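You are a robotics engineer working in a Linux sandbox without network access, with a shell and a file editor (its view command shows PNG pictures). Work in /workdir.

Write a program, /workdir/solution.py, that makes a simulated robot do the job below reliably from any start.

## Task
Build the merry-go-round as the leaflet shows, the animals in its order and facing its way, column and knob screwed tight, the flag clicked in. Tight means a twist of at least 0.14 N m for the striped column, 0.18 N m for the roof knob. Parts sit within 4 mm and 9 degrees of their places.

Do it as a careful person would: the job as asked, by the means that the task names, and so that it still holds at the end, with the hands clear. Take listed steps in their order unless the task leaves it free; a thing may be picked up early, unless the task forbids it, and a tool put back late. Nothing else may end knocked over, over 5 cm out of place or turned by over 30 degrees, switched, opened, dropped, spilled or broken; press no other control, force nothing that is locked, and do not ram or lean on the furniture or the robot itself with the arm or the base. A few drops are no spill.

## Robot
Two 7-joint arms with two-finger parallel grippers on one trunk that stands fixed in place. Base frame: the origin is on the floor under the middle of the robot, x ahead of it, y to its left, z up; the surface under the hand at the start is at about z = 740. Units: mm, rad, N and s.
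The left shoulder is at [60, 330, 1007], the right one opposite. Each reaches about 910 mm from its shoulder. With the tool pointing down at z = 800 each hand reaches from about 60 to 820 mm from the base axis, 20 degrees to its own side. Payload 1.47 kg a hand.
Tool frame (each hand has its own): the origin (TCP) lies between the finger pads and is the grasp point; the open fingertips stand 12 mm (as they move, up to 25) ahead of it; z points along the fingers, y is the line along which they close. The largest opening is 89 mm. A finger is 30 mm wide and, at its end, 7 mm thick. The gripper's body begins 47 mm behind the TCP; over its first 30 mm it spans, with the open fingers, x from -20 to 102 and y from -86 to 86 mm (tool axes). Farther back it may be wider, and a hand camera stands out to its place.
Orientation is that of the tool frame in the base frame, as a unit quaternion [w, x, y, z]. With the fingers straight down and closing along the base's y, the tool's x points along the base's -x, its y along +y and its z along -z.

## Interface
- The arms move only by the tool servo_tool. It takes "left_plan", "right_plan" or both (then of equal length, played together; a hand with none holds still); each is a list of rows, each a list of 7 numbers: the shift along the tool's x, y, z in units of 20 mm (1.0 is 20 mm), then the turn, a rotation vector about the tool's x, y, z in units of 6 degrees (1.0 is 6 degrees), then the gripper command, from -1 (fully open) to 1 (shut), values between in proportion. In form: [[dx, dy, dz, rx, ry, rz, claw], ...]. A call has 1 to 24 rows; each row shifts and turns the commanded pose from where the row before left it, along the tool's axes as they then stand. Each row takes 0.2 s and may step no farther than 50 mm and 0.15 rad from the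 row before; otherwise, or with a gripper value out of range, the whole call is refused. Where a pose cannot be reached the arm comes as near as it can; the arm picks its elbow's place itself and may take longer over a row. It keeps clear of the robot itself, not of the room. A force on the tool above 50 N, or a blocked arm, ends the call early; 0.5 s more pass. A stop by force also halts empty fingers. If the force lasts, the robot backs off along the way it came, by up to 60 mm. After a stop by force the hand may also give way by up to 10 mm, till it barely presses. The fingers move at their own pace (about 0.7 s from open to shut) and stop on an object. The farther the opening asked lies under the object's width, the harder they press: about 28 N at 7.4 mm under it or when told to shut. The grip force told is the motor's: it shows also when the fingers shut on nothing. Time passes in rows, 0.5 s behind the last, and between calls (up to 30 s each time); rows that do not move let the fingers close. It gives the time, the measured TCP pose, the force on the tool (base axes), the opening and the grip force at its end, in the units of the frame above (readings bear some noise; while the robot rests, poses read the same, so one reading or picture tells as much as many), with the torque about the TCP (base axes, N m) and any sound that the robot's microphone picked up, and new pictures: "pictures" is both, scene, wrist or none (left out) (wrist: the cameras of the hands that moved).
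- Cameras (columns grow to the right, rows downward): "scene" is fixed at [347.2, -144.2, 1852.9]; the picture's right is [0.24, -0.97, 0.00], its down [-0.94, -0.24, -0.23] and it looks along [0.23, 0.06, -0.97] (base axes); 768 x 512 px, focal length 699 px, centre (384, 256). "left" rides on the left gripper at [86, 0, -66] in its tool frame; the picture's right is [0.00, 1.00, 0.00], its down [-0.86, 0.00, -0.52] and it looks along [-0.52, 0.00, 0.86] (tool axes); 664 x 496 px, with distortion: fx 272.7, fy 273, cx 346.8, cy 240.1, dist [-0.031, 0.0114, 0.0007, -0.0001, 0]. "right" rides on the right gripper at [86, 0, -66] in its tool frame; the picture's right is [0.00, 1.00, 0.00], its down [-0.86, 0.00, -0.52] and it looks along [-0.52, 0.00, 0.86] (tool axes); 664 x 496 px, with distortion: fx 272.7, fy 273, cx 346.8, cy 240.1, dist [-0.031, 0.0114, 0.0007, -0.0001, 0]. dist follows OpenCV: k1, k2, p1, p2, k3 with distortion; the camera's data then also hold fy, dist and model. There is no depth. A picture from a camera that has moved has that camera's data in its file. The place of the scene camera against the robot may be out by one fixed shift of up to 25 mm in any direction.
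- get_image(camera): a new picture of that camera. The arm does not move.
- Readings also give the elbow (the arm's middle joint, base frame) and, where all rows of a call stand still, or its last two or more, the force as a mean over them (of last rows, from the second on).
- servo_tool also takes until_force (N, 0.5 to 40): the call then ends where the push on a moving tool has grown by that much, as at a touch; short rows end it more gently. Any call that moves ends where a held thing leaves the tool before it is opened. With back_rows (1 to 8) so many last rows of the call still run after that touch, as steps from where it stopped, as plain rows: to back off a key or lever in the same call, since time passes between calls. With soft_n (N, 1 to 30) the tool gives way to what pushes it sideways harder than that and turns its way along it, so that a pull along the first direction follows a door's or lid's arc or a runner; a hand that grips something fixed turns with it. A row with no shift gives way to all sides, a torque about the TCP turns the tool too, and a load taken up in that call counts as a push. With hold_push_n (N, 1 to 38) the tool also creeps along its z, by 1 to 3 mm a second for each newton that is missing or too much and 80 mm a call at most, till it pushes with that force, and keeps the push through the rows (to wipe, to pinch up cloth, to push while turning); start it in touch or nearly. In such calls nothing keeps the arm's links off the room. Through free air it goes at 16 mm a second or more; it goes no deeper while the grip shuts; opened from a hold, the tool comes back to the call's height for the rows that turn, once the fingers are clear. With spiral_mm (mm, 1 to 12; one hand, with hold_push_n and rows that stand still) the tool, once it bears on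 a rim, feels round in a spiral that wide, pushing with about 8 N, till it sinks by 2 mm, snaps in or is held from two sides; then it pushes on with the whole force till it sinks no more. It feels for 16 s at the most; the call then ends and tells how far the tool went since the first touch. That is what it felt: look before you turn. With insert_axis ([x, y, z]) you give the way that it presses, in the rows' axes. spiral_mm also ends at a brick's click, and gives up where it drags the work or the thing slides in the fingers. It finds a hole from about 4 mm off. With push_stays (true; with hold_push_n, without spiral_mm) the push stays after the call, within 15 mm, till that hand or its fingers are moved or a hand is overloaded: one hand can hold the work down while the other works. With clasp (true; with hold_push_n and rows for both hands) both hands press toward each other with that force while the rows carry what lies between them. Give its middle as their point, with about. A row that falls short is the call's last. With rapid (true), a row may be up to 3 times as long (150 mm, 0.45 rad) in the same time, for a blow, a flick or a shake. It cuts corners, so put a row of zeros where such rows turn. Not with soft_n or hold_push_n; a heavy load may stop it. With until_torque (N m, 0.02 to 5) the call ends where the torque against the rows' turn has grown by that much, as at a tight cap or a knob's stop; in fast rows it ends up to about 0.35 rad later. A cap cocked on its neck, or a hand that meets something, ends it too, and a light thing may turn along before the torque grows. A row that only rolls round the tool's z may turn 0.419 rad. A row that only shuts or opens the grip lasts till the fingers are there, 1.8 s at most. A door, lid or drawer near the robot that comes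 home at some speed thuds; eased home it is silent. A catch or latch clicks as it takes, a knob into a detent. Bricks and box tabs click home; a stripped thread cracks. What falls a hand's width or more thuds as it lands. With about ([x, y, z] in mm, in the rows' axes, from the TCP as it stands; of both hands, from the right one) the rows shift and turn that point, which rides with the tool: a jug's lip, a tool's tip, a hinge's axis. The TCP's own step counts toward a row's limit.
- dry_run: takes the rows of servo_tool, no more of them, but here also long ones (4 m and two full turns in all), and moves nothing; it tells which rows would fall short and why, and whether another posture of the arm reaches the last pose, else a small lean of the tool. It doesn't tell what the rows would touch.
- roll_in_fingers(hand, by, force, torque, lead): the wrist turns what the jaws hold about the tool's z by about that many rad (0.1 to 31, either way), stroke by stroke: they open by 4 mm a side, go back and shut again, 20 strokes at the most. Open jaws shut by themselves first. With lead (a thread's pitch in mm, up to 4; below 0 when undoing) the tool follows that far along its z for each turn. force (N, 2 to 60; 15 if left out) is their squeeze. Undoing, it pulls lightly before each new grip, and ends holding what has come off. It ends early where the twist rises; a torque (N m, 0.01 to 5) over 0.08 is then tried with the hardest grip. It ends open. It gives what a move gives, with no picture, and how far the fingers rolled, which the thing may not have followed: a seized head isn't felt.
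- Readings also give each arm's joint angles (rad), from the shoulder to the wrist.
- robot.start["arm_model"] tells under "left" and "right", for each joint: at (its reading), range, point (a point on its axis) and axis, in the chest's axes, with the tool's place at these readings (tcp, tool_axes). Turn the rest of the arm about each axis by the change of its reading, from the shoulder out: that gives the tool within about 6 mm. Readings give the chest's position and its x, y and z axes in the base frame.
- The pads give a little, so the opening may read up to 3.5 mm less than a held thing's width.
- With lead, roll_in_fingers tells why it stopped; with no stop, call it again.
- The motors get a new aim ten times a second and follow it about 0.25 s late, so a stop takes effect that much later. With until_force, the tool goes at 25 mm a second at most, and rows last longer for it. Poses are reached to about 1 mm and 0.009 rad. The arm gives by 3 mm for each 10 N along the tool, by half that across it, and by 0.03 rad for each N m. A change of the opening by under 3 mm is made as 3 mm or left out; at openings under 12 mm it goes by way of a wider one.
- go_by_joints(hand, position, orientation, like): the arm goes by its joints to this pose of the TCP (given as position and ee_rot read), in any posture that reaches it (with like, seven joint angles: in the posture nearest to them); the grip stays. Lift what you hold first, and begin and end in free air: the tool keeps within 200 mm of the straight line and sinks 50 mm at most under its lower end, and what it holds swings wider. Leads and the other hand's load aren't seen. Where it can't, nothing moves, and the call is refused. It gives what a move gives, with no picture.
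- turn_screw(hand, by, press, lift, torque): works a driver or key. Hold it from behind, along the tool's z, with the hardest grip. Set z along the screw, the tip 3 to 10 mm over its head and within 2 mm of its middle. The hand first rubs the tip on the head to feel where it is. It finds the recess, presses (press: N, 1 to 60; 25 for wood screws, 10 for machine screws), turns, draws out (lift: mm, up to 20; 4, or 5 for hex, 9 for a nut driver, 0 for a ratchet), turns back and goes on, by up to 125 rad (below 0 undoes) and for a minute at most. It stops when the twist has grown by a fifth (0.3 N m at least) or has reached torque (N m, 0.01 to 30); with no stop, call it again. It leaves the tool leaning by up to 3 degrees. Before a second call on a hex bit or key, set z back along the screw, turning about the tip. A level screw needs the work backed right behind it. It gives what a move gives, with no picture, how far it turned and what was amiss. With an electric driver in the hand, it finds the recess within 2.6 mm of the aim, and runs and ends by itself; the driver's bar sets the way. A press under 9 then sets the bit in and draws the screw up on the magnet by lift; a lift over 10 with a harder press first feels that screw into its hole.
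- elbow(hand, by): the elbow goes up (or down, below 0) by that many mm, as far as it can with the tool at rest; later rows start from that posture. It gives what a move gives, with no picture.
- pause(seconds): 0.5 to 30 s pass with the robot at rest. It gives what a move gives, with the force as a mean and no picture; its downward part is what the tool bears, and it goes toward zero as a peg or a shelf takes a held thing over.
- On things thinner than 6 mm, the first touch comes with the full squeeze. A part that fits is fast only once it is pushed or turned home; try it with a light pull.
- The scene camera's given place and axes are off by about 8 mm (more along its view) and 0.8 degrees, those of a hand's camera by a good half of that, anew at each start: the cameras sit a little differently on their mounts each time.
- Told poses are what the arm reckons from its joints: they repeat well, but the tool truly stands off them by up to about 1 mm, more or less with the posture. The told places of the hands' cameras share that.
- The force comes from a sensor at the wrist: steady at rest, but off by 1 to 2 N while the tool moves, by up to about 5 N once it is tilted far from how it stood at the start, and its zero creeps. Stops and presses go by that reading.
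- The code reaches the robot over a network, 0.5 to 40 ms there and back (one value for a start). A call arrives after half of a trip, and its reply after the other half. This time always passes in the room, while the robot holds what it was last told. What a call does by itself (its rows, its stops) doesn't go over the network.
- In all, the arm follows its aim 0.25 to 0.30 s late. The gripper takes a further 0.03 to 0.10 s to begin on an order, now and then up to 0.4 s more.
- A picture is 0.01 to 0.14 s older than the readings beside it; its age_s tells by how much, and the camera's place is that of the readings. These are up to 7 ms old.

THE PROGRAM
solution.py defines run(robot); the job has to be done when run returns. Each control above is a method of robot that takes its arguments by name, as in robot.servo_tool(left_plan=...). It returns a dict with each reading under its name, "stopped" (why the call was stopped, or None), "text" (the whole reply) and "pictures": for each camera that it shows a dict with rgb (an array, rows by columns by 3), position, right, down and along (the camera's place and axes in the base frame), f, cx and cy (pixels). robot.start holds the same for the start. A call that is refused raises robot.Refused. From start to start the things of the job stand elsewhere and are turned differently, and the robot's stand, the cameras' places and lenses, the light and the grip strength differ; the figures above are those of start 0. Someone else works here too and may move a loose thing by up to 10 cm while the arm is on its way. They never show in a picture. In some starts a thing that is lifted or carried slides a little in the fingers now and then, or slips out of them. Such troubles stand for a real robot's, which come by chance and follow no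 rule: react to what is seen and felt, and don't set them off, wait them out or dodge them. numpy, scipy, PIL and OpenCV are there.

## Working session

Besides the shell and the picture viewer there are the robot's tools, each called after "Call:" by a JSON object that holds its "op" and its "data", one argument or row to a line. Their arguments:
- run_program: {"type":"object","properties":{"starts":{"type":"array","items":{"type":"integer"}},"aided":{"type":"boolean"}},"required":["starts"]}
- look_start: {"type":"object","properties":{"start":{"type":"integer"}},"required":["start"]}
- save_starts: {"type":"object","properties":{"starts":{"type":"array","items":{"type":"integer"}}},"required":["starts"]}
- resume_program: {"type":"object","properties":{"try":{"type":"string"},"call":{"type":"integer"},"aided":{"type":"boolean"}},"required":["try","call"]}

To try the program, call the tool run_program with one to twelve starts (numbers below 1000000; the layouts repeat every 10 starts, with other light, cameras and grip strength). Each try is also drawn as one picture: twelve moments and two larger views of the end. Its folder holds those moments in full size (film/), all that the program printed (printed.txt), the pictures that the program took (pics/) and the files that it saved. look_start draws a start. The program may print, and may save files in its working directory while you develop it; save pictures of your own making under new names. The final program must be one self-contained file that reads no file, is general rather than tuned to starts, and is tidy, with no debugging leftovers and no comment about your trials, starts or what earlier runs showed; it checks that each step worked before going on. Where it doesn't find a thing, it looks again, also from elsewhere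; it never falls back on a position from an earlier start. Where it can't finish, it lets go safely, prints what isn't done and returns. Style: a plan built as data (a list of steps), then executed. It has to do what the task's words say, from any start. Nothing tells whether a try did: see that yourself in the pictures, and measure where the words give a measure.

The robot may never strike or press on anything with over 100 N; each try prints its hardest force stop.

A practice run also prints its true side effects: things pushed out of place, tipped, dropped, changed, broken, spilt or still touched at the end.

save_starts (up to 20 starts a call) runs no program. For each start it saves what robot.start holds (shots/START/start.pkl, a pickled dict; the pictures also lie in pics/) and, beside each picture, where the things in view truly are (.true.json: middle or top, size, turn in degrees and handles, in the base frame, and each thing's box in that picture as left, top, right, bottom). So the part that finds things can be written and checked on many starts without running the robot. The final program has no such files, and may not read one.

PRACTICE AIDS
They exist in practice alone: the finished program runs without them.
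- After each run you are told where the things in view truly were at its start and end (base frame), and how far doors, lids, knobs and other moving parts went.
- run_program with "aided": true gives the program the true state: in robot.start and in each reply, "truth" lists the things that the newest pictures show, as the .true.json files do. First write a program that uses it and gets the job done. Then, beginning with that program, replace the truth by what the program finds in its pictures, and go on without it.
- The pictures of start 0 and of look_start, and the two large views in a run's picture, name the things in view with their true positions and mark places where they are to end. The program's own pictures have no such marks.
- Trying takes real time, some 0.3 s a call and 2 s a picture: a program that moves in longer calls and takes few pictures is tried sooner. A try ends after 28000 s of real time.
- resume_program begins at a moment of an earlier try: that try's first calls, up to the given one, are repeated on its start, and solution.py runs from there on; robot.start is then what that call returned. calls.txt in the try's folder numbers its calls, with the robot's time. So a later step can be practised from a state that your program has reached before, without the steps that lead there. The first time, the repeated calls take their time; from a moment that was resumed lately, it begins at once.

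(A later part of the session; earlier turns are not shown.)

```bash
cd /workdir && for r in 94 97 99; do echo "=== $r"; grep -E '!!|Error|practice|left the tool|SLID|== ' runs/042_start$r/log.txt | tail -22 | cut -c1-200; done; cat dev/trace.py | head -140
```

```text
=== 94
 199 == step 3 pole t=439.3 cpu=49 pics=42
 216  ?? practice drop pole [669.7 239.9 911.7]
 219  !! Dropped the pole slipped out of the fingers
 270 == step 4 pole t=615.0 cpu=131 pics=57
 302 == step 5 pole t=663.6 cpu=136 pics=63
 306  !! Moved the pole has been moved
 309  !! Moved the pole has been moved
 341 == step 6 pole t=713.6 cpu=141 pics=72
 382 == step 7 pony t=775.6 cpu=148 pics=81
 413 == step 8 elephant t=828.3 cpu=155 pics=87
 447 == step 9 rabbit t=888.5 cpu=163 pics=93
 483 == step 10 lion t=946.9 cpu=169 pics=99
 496  ?? practice drop lion [579.6 347.1 837. ]
 499  !! Dropped the lion slipped out of the fingers
 529    !! Moved the lion has been moved
 539     ?? SLID lion [-0.8  3.1  0.5] down is [ 0.5 -0.   0.8] tilt 90
 561  ?? SLID lion [ 2.  -0.1 -1.8] down is [-0.6 -0.2  0.8] tilt 14
 580 == step 11 roof t=1137.0 cpu=205 pics=120
 604  ?? practice drop roof [ 545.   -91.1 1032.1]
 607  !! Dropped the roof slipped out of the fingers
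1100    !! time cap
1100 == end t=2238.8 cpu=445 pics=215
=== 97
 157  !! Dropped the column slipped out of the fingers
 274 == step 3 pole t=578.8 cpu=63 pics=61
 303 == step 4 pole t=625.8 cpu=67 pics=67
 339 == step 5 pole t=689.9 cpu=74 pics=74
 368 == step 6 pole t=734.4 cpu=79 pics=81
 420 == step 7 pony t=825.5 cpu=87 pics=91
 433  ?? practice drop pony [699.   28.3 920. ]
 436  !! Dropped the pony slipped out of the fingers
 549 == step 8 elephant t=1090.8 cpu=192 pics=114
 603 == step 9 rabbit t=1190.1 cpu=202 pics=123
 656 == step 10 lion t=1289.5 cpu=213 pics=132
 710 == step 11 roof t=1393.8 cpu=223 pics=141
 732  ?? practice drop roof [ 533.4 -306.5  995.9]
 735  !! Dropped the roof slipped out of the fingers
 781  ?? SLID roof [-5.5  0.9  0.2] down is [-0.  0.  1.] tilt 20
 865   !! Trouble the toy is not where it was
 881   !! Trouble the toy is not where it was
 897   !! Trouble the toy is not where it was
 915   !! Trouble the toy is not where it was
 932   !! Trouble the toy is not where it was
 949   !! Trouble the toy is not where it was
 953 == end t=1742.8 cpu=262 pics=189
=== 99
 483 == step 8 elephant t=934.5 cpu=114 pics=104
 528 == step 9 rabbit t=1016.9 cpu=126 pics=113
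 554  ?? SLID rabbit [ 2.6 -0.2 -0.6] down is [-0.6  0.2  0.8] tilt 14
 564  !! Trouble the left arm cannot do that: it found no way there; nothing moved
 625  !! Trouble the left arm cannot do that: it found no way there; nothing moved
 686  !! Trouble the left arm cannot do that: it found no way there; nothing moved
 718  !! Trouble the left arm cannot do that: it found no way there; nothing moved
 788  !! Trouble the left arm cannot do that: it found no way there; nothing moved
 858  !! Trouble the left arm cannot do that: it found no way there; nothing moved
 917  !! Trouble the left arm cannot do that: it found no way there; nothing moved
 969  !! Trouble the left arm cannot do that: it found no way there; nothing moved
1021  !! Trouble the left arm cannot do that: it found no way there; nothing moved
1040  ?? SLID rabbit [4.6 0.7 1.3] down is [-0.5 -0.2  0.8] tilt 15
1042  servo l [621.5 407.3 874.1] F [ 1.   0.7 -0.5] gap 0.0 stopped in row 18 (left hand): the held thing left the tool
1042  !! Dropped the rabbit slipped out of the fingers
1090     ?? SLID rabbit [2.  3.3 1.8] down is [-0.  0.  1.] tilt 90
1168 == step 10 lion t=1474.3 cpu=223 pics=160
1218 == step 11 roof t=1563.2 cpu=239 pics=169
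1240  ?? practice drop roof [ 574.2  -69.6 1008.4]
1243  !! Dropped the roof slipped out of the fingers
1758   !! time cap
1758 == end t=2664.1 cpu=479 pics=265


# ---- development trace (not part of the final program)
import pickle, time, traceback
np.set_printoptions(suppress=True, linewidth=200, precision=1)
DEV = dict(depth=0, n=0, truth={}, t0=time.process_time(), pics=0)
TRUE_NAMES = {'merry-go-round base': 'base', 'round platform': 'platform', 'square pole': 'pole', 'striped roof': 'roof', 'striped column': 'column', 'roof knob': 'knob', 'peg flag': 'flag'}
def log(*a):
    with open('log.txt', 'a') as f: print(f"{DEV['n']:4d}" + ' ' * DEV['depth'], *a, file=f)
def extra(l): return ' | '.join(x.split('; the commanded pose')[0][:170] for x in l['text'].split('\n') if not x.startswith(('left_', 'right_', 'chest', 'time', 'pictures', 'truth')) and 'joints allow' not in x)
def brief(v):
    if isinstance(v, Arm): return v.side[0].upper()
    if isinstance(v, Part): return v.name
    if isinstance(v, Step): return v.part
    if isinstance(v, Grip): return str(v.name)
    if isinstance(v, Site): return f"site({v.host and v.host.name},{v.slot})"
    if isinstance(v, Choice): return f'{v.cost:.1f} {brief(v.arm)} {brief(v.grip)} {brief(v.site)} spin {v.spin}'
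    if isinstance(v, View): return 'v%d' % v.number
    if isinstance(v, np.ndarray) and v.shape == (4, 4): return f'{v[:3, 3].round().astype(int)}z{(v[:3, 2] * 10).round().astype(int)}x{(v[:3, 0] * 10).round().astype(int)}'
    if isinstance(v, float): return f'{v:.2f}'
    if isinstance(v, tuple) and len(v) < 4: return '(' + ','.join(map(brief, v)) + ')'
    if isinstance(v, list): return f'[{len(v)}]'
    return str(v)[:60]
def off(part):
    ts = [t for t in DEV['truth'].get(part.name, [])]
    if part.pose is None or not ts: return ''
    c = apply(part.pose, part.shape.corners); mid = apply(part.pose, part.shape.middle)
    t = min(ts, key=lambda t: norm(np.array(t['centre']) - mid))
    return f"{part.name} off {mid - t['centre']} yaw {np.degrees(wrap(heading(part.pose[:, 0]) - rad(t['yaw']), part.kind.period or 1e-9)):.0f} tilt {t['tilt']}/{np.degrees(math.acos(min(1, part.pose[2, 2]))):.1f}"
def traced(cls, name, after=None, quiet=False):
    f = getattr(cls, name)
    def g(self, *a, **k):
        if not quiet: log(name, *map(brief, a))
        DEV['depth'] += 1
        try:
            r = f(self, *a, **k)
        except Trouble as e:
            if not hasattr(e, 'told'): e.told = 1; log('!!', type(e).__name__, e)
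            raise
        finally:
            DEV['depth'] -= 1
        if quiet: log(name, *map(brief, a), '->', brief(r), after(self, *a) if after else '')
        return r
    setattr(cls, name, g)
for _n in 'calibrate_camera inspect pick line_up enter lower turn_tight make_handy relay spin straddle recover confirm seek look_round haul set_down drag clear_site'.split():
    if hasattr(Builder, _n): traced(Builder, _n)
traced(Builder, 'sink', lambda s, a, site, b: f'h {site.height(a.load):.1f} F {a.read("contact_force")}', True); traced(Builder, "arrange", quiet=True); traced(Builder, 'lookout', quiet=True); traced(Builder, 'starts_thread', lambda s, a: f'{a.tool[:3, 3]} F {a.read("contact_force")}', True); traced(Builder, 'push_home', quiet=True)
traced(Table, 'relocate', lambda s, v, p: off(p), True); traced(Table, 'track_upright', lambda s, v, p: off(p), True)
traced(Table, 'track_load', lambda s, v: off(v.arm.load), True); traced(Table, 'track_toy', lambda s, v: off(s['platform'] if s['platform'].built else s['base']), True)
traced(Table, 'discover', lambda s, *a: ([(p.name, [(t['centre'], t['tilt']) for t in DEV['truth'].get(p.name, [])][:4 if p.lost_at is not None else 0]) for p in s.missing], [(off(p), p.middle.round()) for p in s.parts if p.lost_at is not None and p.pose is not None]), True)
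_travel = Builder.travel
def travel(self, arm, goal):
    try: _travel(self, arm, goal)
    except Trouble as e: log('travel failed', brief(arm), brief(arm.aim), brief(goal), arm.read('joint angles'), e); raise
Builder.travel = travel
_look = Arm.look
def look(self):
    v = _look(self); v.number = DEV['n']; DEV['pics'] += 1
    if self.load and DEV['truth'].get(self.load.name):
        t = min(DEV['truth'][self.load.name], key=lambda t: norm(np.array(t['centre']) - self.load.middle)); c = apply(inv(self.tool), t['centre'])
        if DEV.get('held') is not self.taken_from: DEV['held'], DEV['c'] = self.taken_from, apply(self.hold, self.load.shape.middle)
        if norm(c - DEV['c']) > 2.2: log('?? SLID', self.load.name, c - DEV['c'], 'down is', -self.tool[2, :3], 'tilt', t['tilt'])
        DEV['c'] = c
    pickle.dump(dict(DEV['picture'][self.side], tool=self.tool, gap=self.gap, side=self.side, truth=DEV['raw'], mount=self.mount, gain=self.gain, load=self.load and (self.load.name, self.hold, vars(self.grip)), parts=[(p.name, p.pose, p.built, p.slot) for p in DEV['builder'].table.parts]), open(f'v{v.number}.pkl', 'wb'))
    return v
Arm.look = look
class Spy:
    def __init__(s, robot): s.robot = robot; s.start = robot.start; s.Refused = robot.Refused
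    def __getattr__(s, name):
        def call(**k):
            DEV['n'] += 1; r = getattr(s.robot, name)(**k)
            if name == 'get_image':
                DEV['picture'], DEV['raw'] = r['pictures'], r.get('truth'); DEV['truth'] = {}
                for t in r.get('truth') or []: DEV['truth'].setdefault(TRUE_NAMES.get(t['name'], t['name'].replace('wooden ', '')), []).append(t)
            elif name == 'elbow': log('elbow', k['hand'][0], round(k['by']), np.array(r[k['hand'] + '_joint angles']))
            elif name == 'dry_run':
                if 'fall short' in r['text']: log('dry', r['text'][:200].replace('\n', ' '))
            else:
                side = k.get('hand') or ('left' if 'left_plan' in k else 'right'); e = extra(r).replace('the force on the tool changed by as much as was asked', 'touch')
                if e or name != 'servo_tool' or 'hold_push_n' in k or DEV.get('e'): log(name[:5], side[0], np.array(r[side + '_position']), 'F', np.array(r[side + '_contact_force']), 'gap', r[side + '_finger_gap'], e)
                DEV['e'] = 'touch' in e
            DEV['time'] = r.get('time', DEV.get('time'))
            if (DEV['time'] or 0) > DEV.get('until', 600): log('!! time cap'); print('time cap'); raise SystemExit
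            return r
        return call
_attempt = Builder.attempt
def attempt(self, job):
    step = job.step; number = [k for k, s in enumerate(PLAN) if s is step][0]
    if number < DEV.get('skip', 0) and not job.tries:
        job.part, job.fast, job.checked, job.tries, job.arm = self.table.all(step.part, built=True)[max(0, number - 3) * (step.part == 'pole')], True, True, 1, self.arms[0]
        return
    if not job.tries:
        state = dict(step=number, parts=[(p.pose, p.built, p.slot) for p in self.table.parts], arms=[(a.mount, a.gain, a.opening) for a in self.arms], n=DEV['n'], time=DEV.get('time'))
        pickle.dump(state, open(f'state{number}.pkl', 'wb'))
        log(f"== step {number} {step.part} t={DEV.get('time')} cpu={time.process_time() - DEV['t0']:.0f} pics={DEV['pics']}")
        if number >= STOP: raise SystemExit
        DEV['until'] = (DEV.get('time') or 1e5) + 1100
    try: _attempt(self, job)
    except Trouble: raise
    except Exception: log('!! Error', traceback.format_exc()); raise
Builder.attempt = attempt
_survey = Builder.survey
def survey(self):
    DEV['builder'] = self
    if RESUME:
        state = pickle.loads(RESUME); DEV['skip'], DEV['n'] = state['step'], state['n']; DEV['time'] = state.get('time')
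        for p, v in zip(self.table.parts, state['parts']): p.pose, p.built, p.slot = v
        for a, v in zip(self.arms, state['arms']): a.mount, a.gain, a.opening = v
        return
    _survey(self)
    for a in self.arms: log('mount', a.mount[:3, 3], np.degrees(rotvec(a.mount)))
Builder.survey = survey
_run = run
def run(robot):
    try: _run(Spy(robot))
    except SystemExit: pass
    except Exception: log(traceback.format_exc()); print(traceback.format_exc()[-300:])
    log(f"== end t={DEV.get('time')} cpu={time.process_time() - DEV['t0']:.0f} pics={DEV['pics']}")
BASES = np.array([[809, -43, 553, -39, 723, 103], [838, 8, 611, -50, 758, 199], [834, 25, 590, -29, 745, 234], [819, -178, 588, -65, 735, 150], [841, -28, 555, -31, 733, 243], [830, 53, 590, -30, 749, 188], [828, -31, 517, -12, 743, 121], [812, -62, 623, -166, 731, 110], [806, -100, 579, -52, 748, 249], [841, 151, 530, 76, 764, 305]])
_servo = Arm.servo
def servo(arm, poses, **options):
    if arm.load and DROP and not options:
        base = DEV['builder'].table['base'].pose[:3, 3]
        todo = DEV.setdefault('drops', DROP.get('L%d' % np.linalg.norm(BASES - np.ravel([DEV['builder'].table[n].pose[:2, 3] for n in ('leaflet', 'base', 'holder')]), axis=1).argmin(), '').split(','))
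        rng = np.random.default_rng(int(arm.taken_from[0, 3] * 100))
        far = rng.uniform(0.1, 0.9) * min(500, norm((arm.taken_from[:3, 3] - base)[:2]))
        ks = [k for k, T in enumerate(poses) if norm((apply(T @ arm.hold, arm.load.heart) - apply(arm.taken_from, arm.load.heart))[:2]) > far]
        if arm.load.name in todo and ks:
            todo.remove(arm.load.name); _servo(arm, poses[:ks[0] + 1]); log('?? practice drop', arm.load.name, arm.load.middle)
            tilt = arm.aim[:3, 1] * rng.uniform(-0.25, 0.25) * (0.4 if arm.load.broad else 1)
            _servo(arm, line(arm.aim, turned(arm.aim, tilt, arm.load.middle)))
            arm.opening = arm.gap + 12; _servo(arm, [arm.aim]); arm.opening = 0; _servo(arm, [arm.aim])
            if arm.load: raise Trouble('practice drop failed')
    return _servo(arm, poses, **options)
Arm.servo = servo
```

```bash
cd /workdir && cat dev/30_gripper.py dev/55_fit.py; cat tmp/h.py tmp/w.py tmp/g1.py tmp/e.py tmp/st.py
```

```text
# ---------------------------------------------------------------------------------------------------- the gripper

FULL_GAP = 88.9


def fingertip(gap):
    """How far the fingertips stand ahead of the TCP: they swing on links of 55 mm."""
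    return math.sqrt(55.0 ** 2 - (gap / 2 - 8.9) ** 2) - 30.2


def hand_boxes(gap):
    """Boxes (lowest and highest corner, tool frame) round the hand; the first two are the finger pads."""
    y, tip = gap / 2, fingertip(gap)
    finger = [(15.5, y, y + 7, tip - 40, tip), (9, y + 4, y + 13, tip - 40, tip - 5),
              (14, y, y + 17, tip - 58, tip - 37), (12, y + 10, y + 34, tip - 68, tip - 46),
              (8, 20, 52 + 0.39 * gap, -100, tip - 56), (14, min(y + 3, 14), y + 10, -70, tip - 56)]
    boxes = [((-x, min(s * y0, s * y1), z0), (x, max(s * y0, s * y1), z1))
             for x, y0, y1, z0, z1 in finger for s in (1, -1)]
    return np.array(boxes + [((-21, -47, -80), (28, 47, -47)), ((-34, -54, -160), (38, 54, -74)),
                             ((-58, -22, -130), (-30, 22, -84)), ((68, -16, -96), (104, 16, -54)),
                             ((30, -8, -160), (100, 8, -84)), ((-48, -48, -300), (48, 48, -150))], float)


def lowest(T, gap):
    """The height of the lowest corner of each of the hand's boxes."""
    boxes = hand_boxes(gap)
    return T[2, 3] + np.minimum(boxes[:, 0] * T[2, :3], boxes[:, 1] * T[2, :3]).sum(1)


def box_corners(box):
    return np.array(list(itertools.product(*box.T)))


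def box_distances(boxes, points):
    """Distance of each point from each box, below 0 inside."""
    outside = np.abs(points[:, None] - boxes.mean(1)) - (boxes[:, 1] - boxes[:, 0]) / 2
    return np.linalg.norm(np.maximum(outside, 0), axis=2) + np.minimum(outside.max(2), 0)


# ---------------------------------------------------------------------------------------------------- fitting

def motion(x):
    return pose(x[:3], rot(x[3:]))


@dataclass
class Guess:
    """A pose, and how far it may be off: in shift along and turn about the axes of a frame."""
    pose: np.ndarray
    frame: np.ndarray
    spread: tuple
    x: np.ndarray = field(default_factory=lambda: np.zeros(6))

    @property
    def best(self):
        return self.frame @ motion(self.x) @ inv(self.frame) @ self.pose

    def slopes(self, points, gradients):
        """How residuals change with x, given their gradients at the points."""
        R = self.frame[:3, :3]
        return np.c_[gradients @ R, np.cross(points - apply(self.frame, self.x[:3]), gradients) @ R]


def on_table(T, tilt=0.002, turn=0.3):
    return Guess(T, pose(T[:3, 3]), (15, 15, 0.4, tilt, tilt, turn))


def residuals(edges, T, softness):
    """How far the part's edges at the pose T lie from their matches, with weights that play down the outliers."""
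    points = apply(T, edges.own)
    off = ((edges.view.project(points) - edges.pixels) * edges.normals).sum(1)
    weights = np.sqrt(edges.weights / (1 + (off / softness) ** 2))
    return points, weights * off, weights[:, None] * np.einsum('ni,nij->nj', edges.normals, edges.view.slopes(points))


def refine(views, part, guess, others, reaches=(3.5, 2.5, 1.5)):
    """The pose near the guess at which the part's edges lie best on those of the pictures."""
    prior = np.diag(1 / np.square(guess.spread))
    for reach in reaches:
        matches = [edges.match(reach) for edges in (Edges(view, part, guess.best, others) for view in views) if edges]
        for softness in (reach, reach / 2, reach / 3):
            normal, pull = prior.copy(), prior @ guess.x
            for edges in matches:
                points, off, gradients = residuals(edges, guess.best, softness)
                J = guess.slopes(points, gradients)
                normal, pull = normal + J.T @ J, pull + J.T @ off
            guess.x = guess.x - np.linalg.solve(normal, pull)
    return guess.best


def search(views, part, T, others, span=0.0, axes=(X, Y), present=False):
    """The shift of T along two axes, by the span at most, that the pictures bear out best; and how well (0 to 1)."""
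    sets = [edges for edges in (Edges(view, part, T, others, 140) for view in views) if edges.share > 0.2]
    if not sets:
        return T, 0.0
    count = min(round(span * max(edges.view.scale(T[:3, 3]) for edges in sets) / 1.5), 16)
    shifts = np.array(list(itertools.product(np.linspace(-span, span, 2 * count + 1) * (count > 0), repeat=2))) @ axes
    scores = sum(edges.agreement(shifts, present) for edges in sets) / sum(edges.weights.sum() for edges in sets)
    return shifted(T, shifts[scores.argmax()]), float(scores.max())


def advantage(view, part, T, rival, pixels):
    """How much better the picture bears out the pose T than its rival, on the edges that lie so many pixels apart."""
    scores = []
    for own, other in ((T, rival), (rival, T)):
        edges = Edges(view, part, own, (), 900)
        differ = np.abs(((view.project(apply(other, edges.own)) - edges.pixels) * edges.normals).sum(1)) > pixels
        scores.append(edges.fits(np.zeros((1, 3)), True)[differ].sum() / (differ.sum() + 4))
    return scores[0] - scores[1]


def calibrate(arm, sightings):
    """Finds how the camera sits from sightings (view, part, the pose that it seems to have there) of parts at rest."""
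    views, parts = (list(dict.fromkeys(sighting[k] for sighting in sightings)) for k in (0, 1))
    matches = [Edges(view, part, T, ()).match(2) for view, part, T in sightings]
    mount = Guess(np.eye(4), np.eye(4), (8, 8, 8, 0.01, 0.01, 0.01))
    guesses = {part: on_table(pose([*T[:2, 3], TABLE_Z], rot(Z * heading(T[:, 0])))) for _, part, T in sightings}
    guesses.update({view: Guess(np.eye(4), view.tool, (0.3, 0.3, 0.3, 0.001, 0.001, 0.001)) for view in views})
    unknowns = [mount, *guesses.values()]
    columns = {key: np.arange(6) + 6 * (k + 1) for k, key in enumerate(guesses)}
    prior = np.diag(np.concatenate([1 / np.square(guess.spread) for guess in unknowns]))
    for softness in (100, 20, 5, 2, 1, 0.7, 0.5):
        normal, pull = prior.copy(), prior @ np.concatenate([guess.x for guess in unknowns])
        for edges in matches:
            place, jitter = guesses[edges.part], guesses[edges.view]
            points, off, gradients = residuals(edges, jitter.best @ place.best, softness)
            J = np.c_[-Guess(np.eye(4), edges.view.eye, ()).slopes(points, gradients),
                      place.slopes(points, gradients), jitter.slopes(points, gradients)]
            index = np.r_[np.arange(6), columns[edges.part], columns[edges.view]]
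            normal[np.ix_(index, index)] += J.T @ J
            pull[index] += J.T @ off
        for guess, step in zip(unknowns, np.linalg.solve(normal, pull).reshape(-1, 6)):
            guess.x = guess.x - step
        arm.mount = mount.best
    for part in parts:
        part.pose = guesses[part].best


exec(open('/workdir/tmp/w.py').read().rsplit("if __name__",1)[0])
def V(run,n): return restore(glob.glob(f'/workdir/runs/{run}*/v{n}.pkl')[0])
def true(v,name,near=None):
    ts=[tpose(t) for t in v.truth if tname(t)==name]
    return min(ts,key=lambda T:norm(T[:3,3]-near[:3,3])) if near is not None else ts[0]
# w.py RUN n1 n2 ... : overlay believed parts (before that picture was used) on saved views
import os; os.environ['UPTO']='89'
exec(open('/workdir/tmp/d.py').read())
def restore(f):
    p=pickle.load(open(f,'rb')); a=FakeArm(p['side']); a.mount=p['mount']; a.gain=p['gain']; v=load(f,{p['side']:a})
    tab=Table([q[0] for q in p['parts']])
    for part,q in zip(tab.parts,p['parts']): part.pose,part.built,part.slot=q[1:]
    if p['load']:
        a.hold=p['load'][1]; a.grip=Grip(**p['load'][2]); a.load=min([q for q in tab.parts if q.name==p['load'][0] and q.pose is not None],key=lambda q:norm(q.pose[:3,3]-(v.tool@a.hold)[:3,3]))
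    return v,tab
def draw(v,tab,k=1.0,box=(0,0,664,400)):
    im=np.clip(v.rgb[...,::-1],0,255).astype(np.uint8)[box[1]:box[3],box[0]:box[2]]; im=cv2.resize(im,None,fx=k,fy=k,interpolation=cv2.INTER_CUBIC)
    for p in tab.parts:
        if p.pose is not None and apply(inv(v.eye),p.middle)[2]>20:
            for u in ((Edges(v,p,p.pose,tab.parts).pixels-box[:2]+.5)*k-.5).round().astype(int): cv2.circle(im,tuple(u.tolist()),0,(255,255,0),-1)
    cv2.putText(im,v.name,(3,12),0,0.45,(0,255,255)); return im
if __name__=='__main__':
    d=glob.glob(f'/workdir/runs/{sys.argv[1]}*')[0]; ims=[]
    for a in sys.argv[2:]:
        n,*o=a.split(':'); v,tab=restore(f'{d}/v{n}.pkl')
        if o: b=tuple(map(int,o[0].split(','))); ims.append(draw(v,tab,min(664/(b[2]-b[0]),400/(b[3]-b[1])),b))
        else: ims.append(draw(v,tab))
    tile(ims,min(2,len(ims)))
# which haul would be chosen in a saved state
import os; os.environ['UPTO']='99'
exec(open('/workdir/tmp/d.py').read())
start=pickle.load(open('/workdir/shots/0/start.pkl','rb'))
class R: pass
def B(run,n):
    if n<0: n=max(int(os.path.basename(f)[1:-4]) for f in glob.glob(f'/workdir/runs/{run}*/v*.pkl'))
    r=R(); r.start=start; b=Builder(r); p=pickle.load(open(glob.glob(f'/workdir/runs/{run}*/v{n}.pkl')[0],'rb'))
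    for part,q in zip(b.table.parts,p['parts']): part.pose,part.built,part.slot=q[1:]
    return b
if __name__=='__main__':
  for run,n,name in (('036_start60',333,'pole'),('036_start65',327,'pole'),('036_start61',196,'column'),('036_start63',812,'knob'),('036_start68',710,'lion'),('040_start76',421,'pole'),('040_start77',-1,'pole'),('040_start78',766,'flag')):
    b=B(run,n); part=b.table.all(name,False)[0]; t=time.time()
    def ap(arm,part,grip):
        f=sys._getframe(2).f_locals; c=f['choice']; print(round(c.cost,1),c.arm.side,c.grip.name,c.grip.width,apply(c.site.pose,part.heart).round(),'clutch',round(b.best_clutch(part).cost,1),[(round(float(c.cost),1),*apply(c.site.pose,part.heart)[:2].round().tolist()) for c in itertools.islice(b.drags(part),2)],end=' '); raise Trouble
    b.approach=ap
    print(run,part.middle.round(),end=' ')
    try: print(b.haul(part))
    except Trouble: pass
    print(round(time.time()-t,1),'s')
def sub(f,a,b):
    import glob
    p=glob.glob('/workdir/dev/'+f+'*')[0]; s=open(p).read(); assert s.count(a)>=1,(f,a); open(p,'w').write(s.replace(a,b))
def cut(f,a,b,new):
    import glob
    p=glob.glob('/workdir/dev/'+f+'*')[0]; s=open(p).read(); i=s.index(a); j=s.index(b,i+1) if b else len(s); open(p,'w').write(s[:i]+new+s[j:])
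# st.py RUN VIEW STEP : a state to resume from, right after that picture -> tmp/state.pkl
import sys,glob,pickle
d=glob.glob(f'/workdir/runs/{sys.argv[1]}*')[0]; s=pickle.load(open(f'{d}/state{sys.argv[3]}.pkl','rb')); v=pickle.load(open(f'{d}/v{sys.argv[2]}.pkl','rb'))
s['parts']=[q[1:] for q in v['parts']]; s['n']=int(sys.argv[2]); k=v['side']=='left'; s['arms'][k]=(*s['arms'][k][:2],v['gap']); s['arms'][1-k]=(*s['arms'][1-k][:2],88.9)
pickle.dump(s,open('/workdir/tmp/state.pkl','wb'))
```

```bash
cd /workdir; awk '$1>=604 && $1<=720' runs/042_start94/log.txt | grep -v elbow | cut -c1-230 | head -24; echo; awk '$1>=732 && $1<=870' runs/042_start97/log.txt | grep -v elbow | cut -c1-230 | head -60; ls runs/042_start94 | grep -v pkl; ls runs/042_start94/film
```

```text
 604  ?? practice drop roof [ 545.   -91.1 1032.1]
 606  servo r [ 545.1  -90.8 1067.7] F [-0.6  0.5  0.3] gap 47.7 heard: thud
 607  travel failed R [ 545  -91 1068]z[  0   0 -10]x[10  3  0] [ 552  -33 1050]z[  0   0 -10]x[9 3 0] [-0.2  0.3  0.8  1.4 -0.2  1.5  0.3] the roof slipped out of the fingers
 607  !! Dropped the roof slipped out of the fingers
 607 recover
 607 seek roof
 607  look_round [544.6 -91.4 740. ] 300
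 620  discover [3] -> None ([('roof', [([481.0, -363.0, 763.0], 180)])], [])
 620  discover [0] -> None ([('roof', [([481.0, -363.0, 763.0], 180)])], [])
 635  discover [5] -> None ([], [('roof off [-0.3  0.2 -0.1] yaw 0 tilt 180/179.6', array([ 481., -363.,  763.]))])
 635  look_round [ 480.7 -362.8  762.9] 268.60
 650  discover [3] -> None ([], [('roof off [-0.2  0.   0.1] yaw 0 tilt 180/179.7', array([ 481., -363.,  763.]))])
 650 arrange [0] roof -> inf None None None spin 0 
 650 make_handy roof inf
 650  relay roof [  0   0 740]z[ 0  0 10]x[10  0  0] inf
 650  relay roof [ 481 -363  786]z[  0   0 -10]x[ 5 -9  0] inf [  0   0 740]z[ 0  0 10]x[10  0  0]
 650  haul roof
 650   drag R roof ('press',) [-64.4 124.3   0. ]
 654    relocate v654 roof -> True roof off [-0.9  0.2  0.1] yaw -0 tilt 180/179.8
 656    relocate v656 roof -> True roof off [-0.4 -0.2  0.2] yaw -0 tilt 180/179.9
 659    servo r [ 481.5 -363.3  810.4] F [-0.7  0.6  0.6] gap 0.0 stopped in row 11 (right hand): touch
 660    servo r [ 481.8 -363.4  810.3] F [-2.1  0.7  5. ] gap 0.0 
 664 seek roof
 664  look_round [ 416.2 -238.9  740. ] 300

 732  ?? practice drop roof [ 533.4 -306.5  995.9]
 734  servo r [ 532.9 -306.9 1030.9] F [ 0.3 -0.2  0.2] gap 47.2 heard: thud
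 735  travel failed R [ 533 -307 1031]z[  0   0 -10]x[9 4 0] [ 621 -164 1050]z[  0   0 -10]x[8 6 0] [-0.5 -0.   0.5  1.9  0.   1.3 -0.3] the roof slipped out of the fingers
 735  !! Dropped the roof slipped out of the fingers
 735 recover
 735 seek roof
 735  look_round [ 533. -307.  740.] 300
 749  discover [3] -> None ([], [('roof off [-0.1 -0.2 -0.1] yaw -0 tilt 20/19.6', array([ 530., -298.,  794.]))])
 749  look_round [ 529.9 -298.2  793.9] 268.60
 763  discover [3] -> None ([('roof', [([530.0, -298.0, 794.0], 20)])], [])
 763 arrange [72] roof -> 0.6 R (36, 260, 0, 0, 0) site(column,None) spin 0 
 763 inspect R column
 766  track_toy v766 -> True platform off [-2.1 -3.3 -0.8] yaw 1 tilt 1/0.1
 766  track_upright v766 column -> 0.91 column off [-1.3 -0.4  0.4] yaw 0 tilt 0/0.1
 766 pick R roof (36, 260, 0, 0, 0)
 770  relocate v770 roof -> True roof off [-0.5 -0.4  0. ] yaw 0 tilt 20/20.0
 772  relocate v772 roof -> True roof off [-0.8 -0.4 -0.2] yaw -0 tilt 20/20.0
 776 line_up R site(column,None)
 777  track_load v777 -> (0.96,0.00) roof off [-0.6  0.3 -0.2] yaw -0 tilt 20/19.8
 780  track_toy v780 -> False platform off [  1.6 -68.2   0.2] yaw 34 tilt 0/0.1
 781  ?? SLID roof [-5.5  0.9  0.2] down is [-0.  0.  1.] tilt 20
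 781  track_load v781 -> (12.81,0.35) roof off [-0.5  0.4  0.1] yaw -0 tilt 20/20.0
 784  track_toy v784 -> False platform off [  1.6 -68.2   0.2] yaw 34 tilt 0/0.1
 785  track_load v785 -> (0.53,0.00) roof off [0.3 0.3 0.4] yaw -0 tilt 0/0.1
 785 enter R site(column,None) roof
 789   servo r [ 615.6 -169.2 1015. ] F [-0.7 -1.1  0.2] gap 35.6 stopped in row 10 (right hand): touch
 789  sink R site(column,None) 55 -> True h 53.1 F [-0.7 -1.1  0.2]
 789 lower R site(column,None)
 790   servo r [ 615.6 -169.  1012.8] F [-0.1  0.1 -1.7] gap 36.0 stopped in row 4 (right hand): touch
 791   servo r [ 615.9 -168.9 1010.8] F [-0.1 -0.3 -0.3] gap 36.0 
 793   servo r [ 615.8 -169.2 1007. ] F [-0.1  0.1 -1.6] gap 36.0 stopped in row 4 (right hand): touch
 794   servo r [ 616.5 -169.3 1006. ] F [-0.8 -2.   2.1] gap 36.0 
 796   servo r [ 614.3 -170.  1000.9] F [-1.6 -2.5  0.6] gap 36.0 stopped in row 4 (right hand): touch
 797   servo r [ 614.9 -169.6 1001.2] F [-4.3 -3.9  5.1] gap 36.0 
 799   servo r [ 613.4 -169.9 1000.7] F [-1.6 -1.9  0.4] gap 36.0 stopped in row 4 (right hand): touch
 800   servo r [ 613.8 -169.9 1000.4] F [-3.9 -3.3  3.6] gap 36.0 
 802   servo r [ 612.9 -170.9 1000. ] F [-1.4 -0.9 -0.7] gap 36.0 stopped in row 4 (right hand): touch
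 803   servo r [ 613.2 -170.7 1000.4] F [-2.6 -2.6  2.7] gap 36.0 
 804  sink R site(column,None) 0.50 -> False h 38.4 F [-2.3 -1.7  3.2]
 806  servo r [ 615.6 -170.  1003.4] F [-0.4 -0.9 -0.8] gap 36.0 stopped in row 5 (right hand): touch
 807  servo r [ 610.4 -172.9  995.9] F [-0.7 -0.2 -1.2] gap 36.0 
 810   servo r [ 612.9 -172.5  997.9] F [-1.4 -2.   0.6] gap 36.0 stopped in row 4 (right hand): touch
 811   servo r [ 612.8 -172.4  998. ] F [-3.1 -2.7  4. ] gap 36.0 
 813   servo r [ 612.3 -172.5  996.9] F [-1.7 -1.9  0.5] gap 36.0 stopped in row 4 (right hand): touch
 814   servo r [ 612.6 -172.4  997. ] F [-3.2 -3.1  4.2] gap 36.0 
 816   servo r [ 612.  -173.   995.9] F [-2.1 -1.9  1.3] gap 36.0 stopped in row 4 (right hand): touch
 817   servo r [ 612.2 -172.9  996. ] F [-3.9 -3.7  5.5] gap 36.0 
 819   servo r [ 610.6 -173.5  995.3] F [-1.  -1.5 -0.1] gap 36.0 stopped in row 4 (right hand): touch
 820   servo r [ 610.5 -173.3  995.6] F [-3.  -2.8  2.9] gap 36.0 
 822   servo r [ 610.7 -174.   994.4] F [-2.2 -1.8  0.6] gap 35.6 stopped in row 4 (right hand): touch
 823   servo r [ 610.4 -173.9  994.4] F [-3.2 -2.3  4. ] gap 35.6 
 824  sink R site(column,None) 0.50 -> False h 32.6 F [-3.1 -2.5  4. ]
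 826  servo r [ 612.9 -173.4  997.5] F [-0.7 -1.   0.3] gap 35.6 stopped in row 5 (right hand): touch
 827  servo r [ 607.5 -175.6  989.9] F [ 0.1 -0.1 -1.4] gap 35.6 
 830   servo r [ 609.  -175.5  991. ] F [-2.  -2.3  0.2] gap 35.6 stopped in row 4 (right hand): touch
 831   servo r [ 608.9 -175.6  990.5] F [-3.4 -3.4  3.6] gap 35.6 
 833   servo r [ 608.5 -175.9  989.1] F [-2.2 -2.3  0.6] gap 35.6 stopped in row 4 (right hand): touch
 834   servo r [ 608.7 -175.7  989.5] F [-4.2 -3.3  4.9] gap 35.6 
 836   servo r [ 608.4 -176.2  986.7] F [-1.8 -2.2  0. ] gap 35.6 stopped in row 5 (right hand): touch
 837   servo r [ 608.2 -176.1  986.8] F [-3.3 -3.2  3.7] gap 35.6 
calls.txt
film
film.png
log.txt
pics
printed.txt
solution.py
00_0s.png
01_57s.png
02_95s.png
03_192s.png
04_274s.png
05_520s.png
06_746s.png
07_1085s.png
08_1269s.png
09_1589s.png
10_1855s.png
11_2239s.png
```

```bash
cd /workdir && OMP_NUM_THREADS=1 python3 tmp/w.py 042_start97 766 777 780 785 && cat dev/50_views.py | head -215
```

```text
# ---------------------------------------------------------------------------------------------------- pictures

WOOD = np.array([160.0, 120.0, 68.0])      # the table's colour, against which each camera is balanced

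COLOURS = {  # ranges of hue (degrees), saturation and value in a balanced picture
    'blue': ((195, 245), (0.22, 2), (25, 500)),
    'teal': ((135, 190), (0.25, 2), (35, 500)),
    'green': ((88, 135), (0.35, 2), (30, 500)),
    'yellow': ((29.5, 58), (0.7, 2), (35, 500)),
    'orange': ((10, 28), (0.68, 2), (35, 500)),
    'red': ((-7, 12), (0.6, 2), (40, 500)),
    'pink': ((-35, 12), (0.42, 2), (40, 500)),
    'purple': ((262, 335), (0.22, 2), (25, 500)),
    'wood': ((20, 45), (0.4, 0.75), (30, 500)),
    'white': ((-400, 400), (-1, 0.42), (70, 500)),
}


def sample(image, pixels, method=cv2.INTER_LINEAR):
    """The image's values at an array of pixels."""
    shape = (*pixels.shape[:-1], *image.shape[2:])
    if not pixels.size:
        return np.zeros(shape)
    return cv2.remap(image, pixels.astype(np.float32).reshape(len(pixels), -1, 2), None, method).reshape(shape)


class View:
    """A picture of a hand's camera, with the means to project into it. What is worked out from it is large, and so is
    kept only for the pictures that were used last."""

    def __init__(self, arm, picture):
        self.arm, self.tool, self.gap = arm, arm.tool, arm.gap
        axes = Rotation.from_matrix(np.transpose([picture[k] for k in ('right', 'down', 'along')])).as_matrix()
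        self.told = pose(picture['position'], axes)
        self.K = np.array([[picture['f'], 0, picture['cx']], [0, picture['fy'], picture['cy']], [0, 0, 1]])
        self.distortion = np.array(picture['dist'], float)
        self.raw = picture['rgb']
        if arm.gain is None:
            arm.gain = (WOOD / self.table_colour()).astype(np.float32)

    @property
    def eye(self):
        return self.told @ self.arm.mount

    def project(self, points):
        q = apply(inv(self.eye), points)
        x, y = (q[..., k] / np.maximum(q[..., 2], 1.0) for k in (0, 1))
        (k1, k2, p1, p2, k3), r = self.distortion, x * x + y * y
        gain = 1 + r * (k1 + r * (k2 + r * k3))
        bent = np.stack([x * gain + 2 * p1 * x * y + p2 * (r + 2 * x * x),
                         y * gain + 2 * p2 * x * y + p1 * (r + 2 * y * y)], -1)
        return bent * np.diag(self.K)[:2] + self.K[:2, 2]

    def slopes(self, points):
        """How the pixel of each point moves as the point does (2 x 3 each)."""
        return np.stack([self.project(points + 0.05 * e) - self.project(points - 0.05 * e) for e in (X, Y, Z)], -1) * 10

    def at_height(self, pixel, z):
        """Where the ray through a pixel comes down to the height z (None if it does not)."""
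        flat = cv2.undistortPoints(np.array([[pixel]], float), self.K, self.distortion)[0, 0]
        ray = self.eye[:3, :3] @ np.r_[flat, 1]
        return self.eye[:3, 3] + ray * (z - self.eye[2, 3]) / ray[2] if ray[2] < -0.1 else None

    def scale(self, point):
        """Pixels per mm at a point."""
        return self.K[0, 0] / max(apply(inv(self.eye), point)[2], 40)

    def open(self):
        """The pixels that the hand leaves free."""
        mask = np.zeros(self.raw.shape[:2], np.uint8)
        mask[4:-4, 4:-4] = 1
        for box in hand_boxes(self.gap)[:13]:
            hull = cv2.convexHull(self.project(apply(self.tool, box_corners(box))).clip(-3e3, 3e3).astype(np.int32))
            cv2.fillConvexPoly(mask, hull, 0)
        return cv2.erode(mask, np.ones((5, 5), np.uint8))

    def shows(self, points):
        """Which of the points lie in the picture and are not behind the hand."""
        pixels, local = self.project(points), apply(inv(self.tool), points)
        inside = ((pixels > 6) & (pixels < np.array(self.raw.shape[1::-1]) - 7)).all(-1)
        return inside & ((sample(self.open, pixels.clip(-9, 3e3), cv2.INTER_NEAREST) > 0) | (local[..., 0] > 16))

    def table_colour(self):
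        points = np.stack(np.meshgrid(np.arange(300, 780, 6), np.arange(-600, 600, 6), TABLE_Z), -1).reshape(-1, 3)
        colours = sample(self.raw, self.project(points[self.shows(points)])) + 1.0
        for _ in range(4):
            chroma = np.log(colours / colours[:, 1:2])
            off = np.linalg.norm(chroma - np.median(chroma, axis=0), axis=1)
            colours = colours[off <= np.quantile(off, 0.75)]
        return np.median(colours, axis=0)

    @property
    def rgb(self):
        return self.raw.astype(np.float32) * self.arm.gain

    @functools.lru_cache(maxsize=3)
    def hsv(self):
        hue, saturation, value = cv2.split(cv2.cvtColor(cv2.GaussianBlur(self.rgb, (0, 0), 0.6), cv2.COLOR_RGB2HSV))
        return hue, saturation + 0.0009 * (value - 150), value      # the light's glaze makes bright faces paler

    def tint(self, names):
        """For each pixel, how well it matches one of these colours, from 0 to 1."""
        if len(names) > 1:
            return np.max([self.tint((name,)) for name in names], axis=0)
        inside = 0.5
        for channel, (low, high), blur, cyclic in zip(self.hsv(), COLOURS[names[0]], (4, 0.12, 25), (True, False, False)):
            off = np.abs(channel - (low + high) / 2)
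            inside = np.minimum(inside, ((high - low) / 2 - (np.minimum(off, np.abs(360 - off)) if cyclic else off)) / blur)
        return np.maximum(inside + 0.5, 0)

    @functools.lru_cache(maxsize=5)
    def shade(self):
        return 100 * np.log(self.rgb + 25)

    @functools.lru_cache(maxsize=5)
    def contrast(self):
        """For each pixel, the tensor (xx, xy, yy) whose quadratic form is the squared contrast along a direction."""
        smooth = cv2.GaussianBlur(self.shade(), (0, 0), 0.8)
        dx, dy = (cv2.Sobel(smooth, -1, *order, scale=1 / 8) for order in ((1, 0), (0, 1)))
        return cv2.merge([cv2.transform(product, np.ones((1, 3))) for product in (dx * dx, dx * dy, dy * dy)])


def hidden(shape, T, eye, points):
    """Which of the points a shape at the pose T hides from the eye."""
    eye, points = apply(inv(T), eye), apply(inv(T), points)
    rays, triangles = points - eye, shape.triangles - eye
    lengths = np.linalg.norm(rays, axis=1)
    miss = np.linalg.norm(np.cross(rays, shape.middle - eye), axis=1) / lengths
    near = np.flatnonzero((miss < shape.radius) & (lengths > norm(shape.middle - eye) - shape.radius))
    result = np.zeros(len(points), bool)
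    if len(near):
        a, b, c = triangles[(triangles[:, 0] * shape.normals).sum(1) < 0].transpose(1, 0, 2)
        ab, bc, ca = (rays[near] @ np.cross(*pair).T for pair in ((a, b), (b, c), (c, a)))
        volume = (a * np.cross(b, c)).sum(1)
        share = volume / (ab + bc + ca + 1e-9)
        crossed = (ab * bc > 0) & (bc * ca > 0) & (share > 0) & (share < 1 - 1.0 / lengths[near, None])
        result[near] = crossed @ -np.sign(volume) > 0
    return result


class Edges:
    """Points along those edges of a part that a view should show if the part has the pose T."""

    def __init__(self, view, part, T, others, most=260):
        self.view, self.part, shape, eye = view, part, part.shape, view.eye[:3, 3]
        toward = unit(apply(inv(T), eye) - shape.points)
        f1, f2 = (toward * shape.normals1).sum(1), (toward * shape.normals2).sum(1)
        outer = (f1 * f2 < 0) & ~shape.rim & (~shape.sharp | (np.maximum(f1, f2) > 0.1))
        index = np.flatnonzero(outer | (shape.sharp & ~shape.rim & (np.minimum(f1, f2) > 0.25)))
        stride = math.ceil(0.7 / view.scale(apply(T, shape.middle)))
        self.stride = max(math.ceil(len(index) / most), stride)
        index = np.r_[index[::self.stride], np.flatnonzero(shape.rim & (f1 > 0.2))[::stride]]
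        index = index[~hidden(shape, T, eye, apply(T, shape.points[index]))]
        total, points = len(index), apply(T, shape.points[index])
        seen = view.shows(points) if total else np.zeros(0, bool)
        for other in others:
            if other is not part and other.pose is not None and seen.any():
                seen[seen] = ~hidden(other.shape, other.pose, eye, points[seen])
        index, self.points = index[seen], points[seen]
        self.share, self.own, self.outer = len(index) / max(total, 1), shape.points[index], outer[index]
        self.pixels, self.slopes = view.project(self.points), view.slopes(self.points)
        along, out = (np.einsum('nij,nj->ni', self.slopes, v[index] @ T[:3, :3].T)
                      for v in (shape.tangents, shape.normals1 + shape.normals2))
        across = unit(along)[:, ::-1] * (1, -1)
        self.normals = across * np.where((across * out).sum(1) < 0, -1, 1)[:, None]
        self.plain = part.plain[index, None]
        self.weights = np.where(self.outer, 1.0, np.where(shape.rim[index], 0.6, 0.3))

    def __len__(self):
        return len(self.points)

    def tints(self, pixels):
        """How much the picture has of the part's colours just inside and just outside these places of the edges."""
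        step = 1.7 * self.normals[:, None]
        tint = self.view.tint(self.part.kind.colours)
        return (np.where(self.plain, 1, sample(tint, pixels - step)),
                np.where(self.plain, 0.5, sample(tint, pixels + step)))

    def fits(self, shifts, present):
        """How well the picture bears out each point (0 to 1) after each of these shifts of the part.

        If the part is known to be present, its colours count less: they are not to be relied on in shade or glare.
        """
        pixels = self.pixels[:, None] + np.einsum('nij,sj->nsi', self.slopes, shifts)
        (nx, ny), (inside, outside) = self.normals.T, self.tints(pixels)
        squared = np.einsum('nsk,nk->ns', sample(self.view.contrast(), pixels), np.c_[nx * nx, 2 * nx * ny, ny * ny])
        edge, either = np.abs(squared) / (np.abs(squared) + 30), np.maximum(inside, outside)
        fits = np.where(self.outer[:, None], inside * (0.7 * edge + 0.3 * (1 - outside)), either * (0.5 + 0.5 * edge))
        return 0.3 * fits + 0.7 * edge * (0.6 + 0.4 * np.where(self.outer[:, None], inside, either)) if present else fits

    def agreement(self, shifts, present):
        weights = np.maximum(self.weights, 0.7 * present)
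        return weights @ self.fits(shifts, present) * self.weights.sum() / weights.sum()

    def match(self, reach):
        """Moves each pixel across its edge onto the picture's edge, and weighs it by how clear that is."""
        steps = np.arange(-reach - 1.5, reach + 1.6, 0.5)
        pixels = self.pixels[:, None] + steps[:, None] * self.normals[:, None]
        along = self.normals[:, None, ::-1] * (1, -1)
        shade = sum(sample(self.view.shade(), pixels + k * along, cv2.INTER_CUBIC) for k in (-1, 0, 1)) / 3
        rgb = np.exp(shade / 100)
        rise = np.linalg.norm(rgb[:, 4:] - rgb[:, :-4], axis=2)
        before, here, after, steps = rise[:, :-2], rise[:, 1:-1], rise[:, 2:], steps[3:-3]
        inside, outside = self.tints(pixels[:, 3:-3])
        likely = 0.2 + np.where(self.outer[:, None], inside * (1.3 - outside), 0.5)
        merit = ((here >= before) & (here > after)) * here / (here + 25) * likely * np.exp(-(steps / reach) ** 2)
        best = np.arange(len(self)), merit.argmax(1)
        fine = 0.25 * (before[best] - after[best]) / np.minimum(before[best] - 2 * here[best] + after[best], -1e-6)
        self.pixels = self.pixels + (steps[best[1]] + fine.clip(-0.5, 0.5))[:, None] * self.normals
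        self.weights = (merit[best] > 0) * np.clip((here[best] - 6) / 20, 0, 1) * np.minimum(likely[best] / 0.7, 1)
        return self
```

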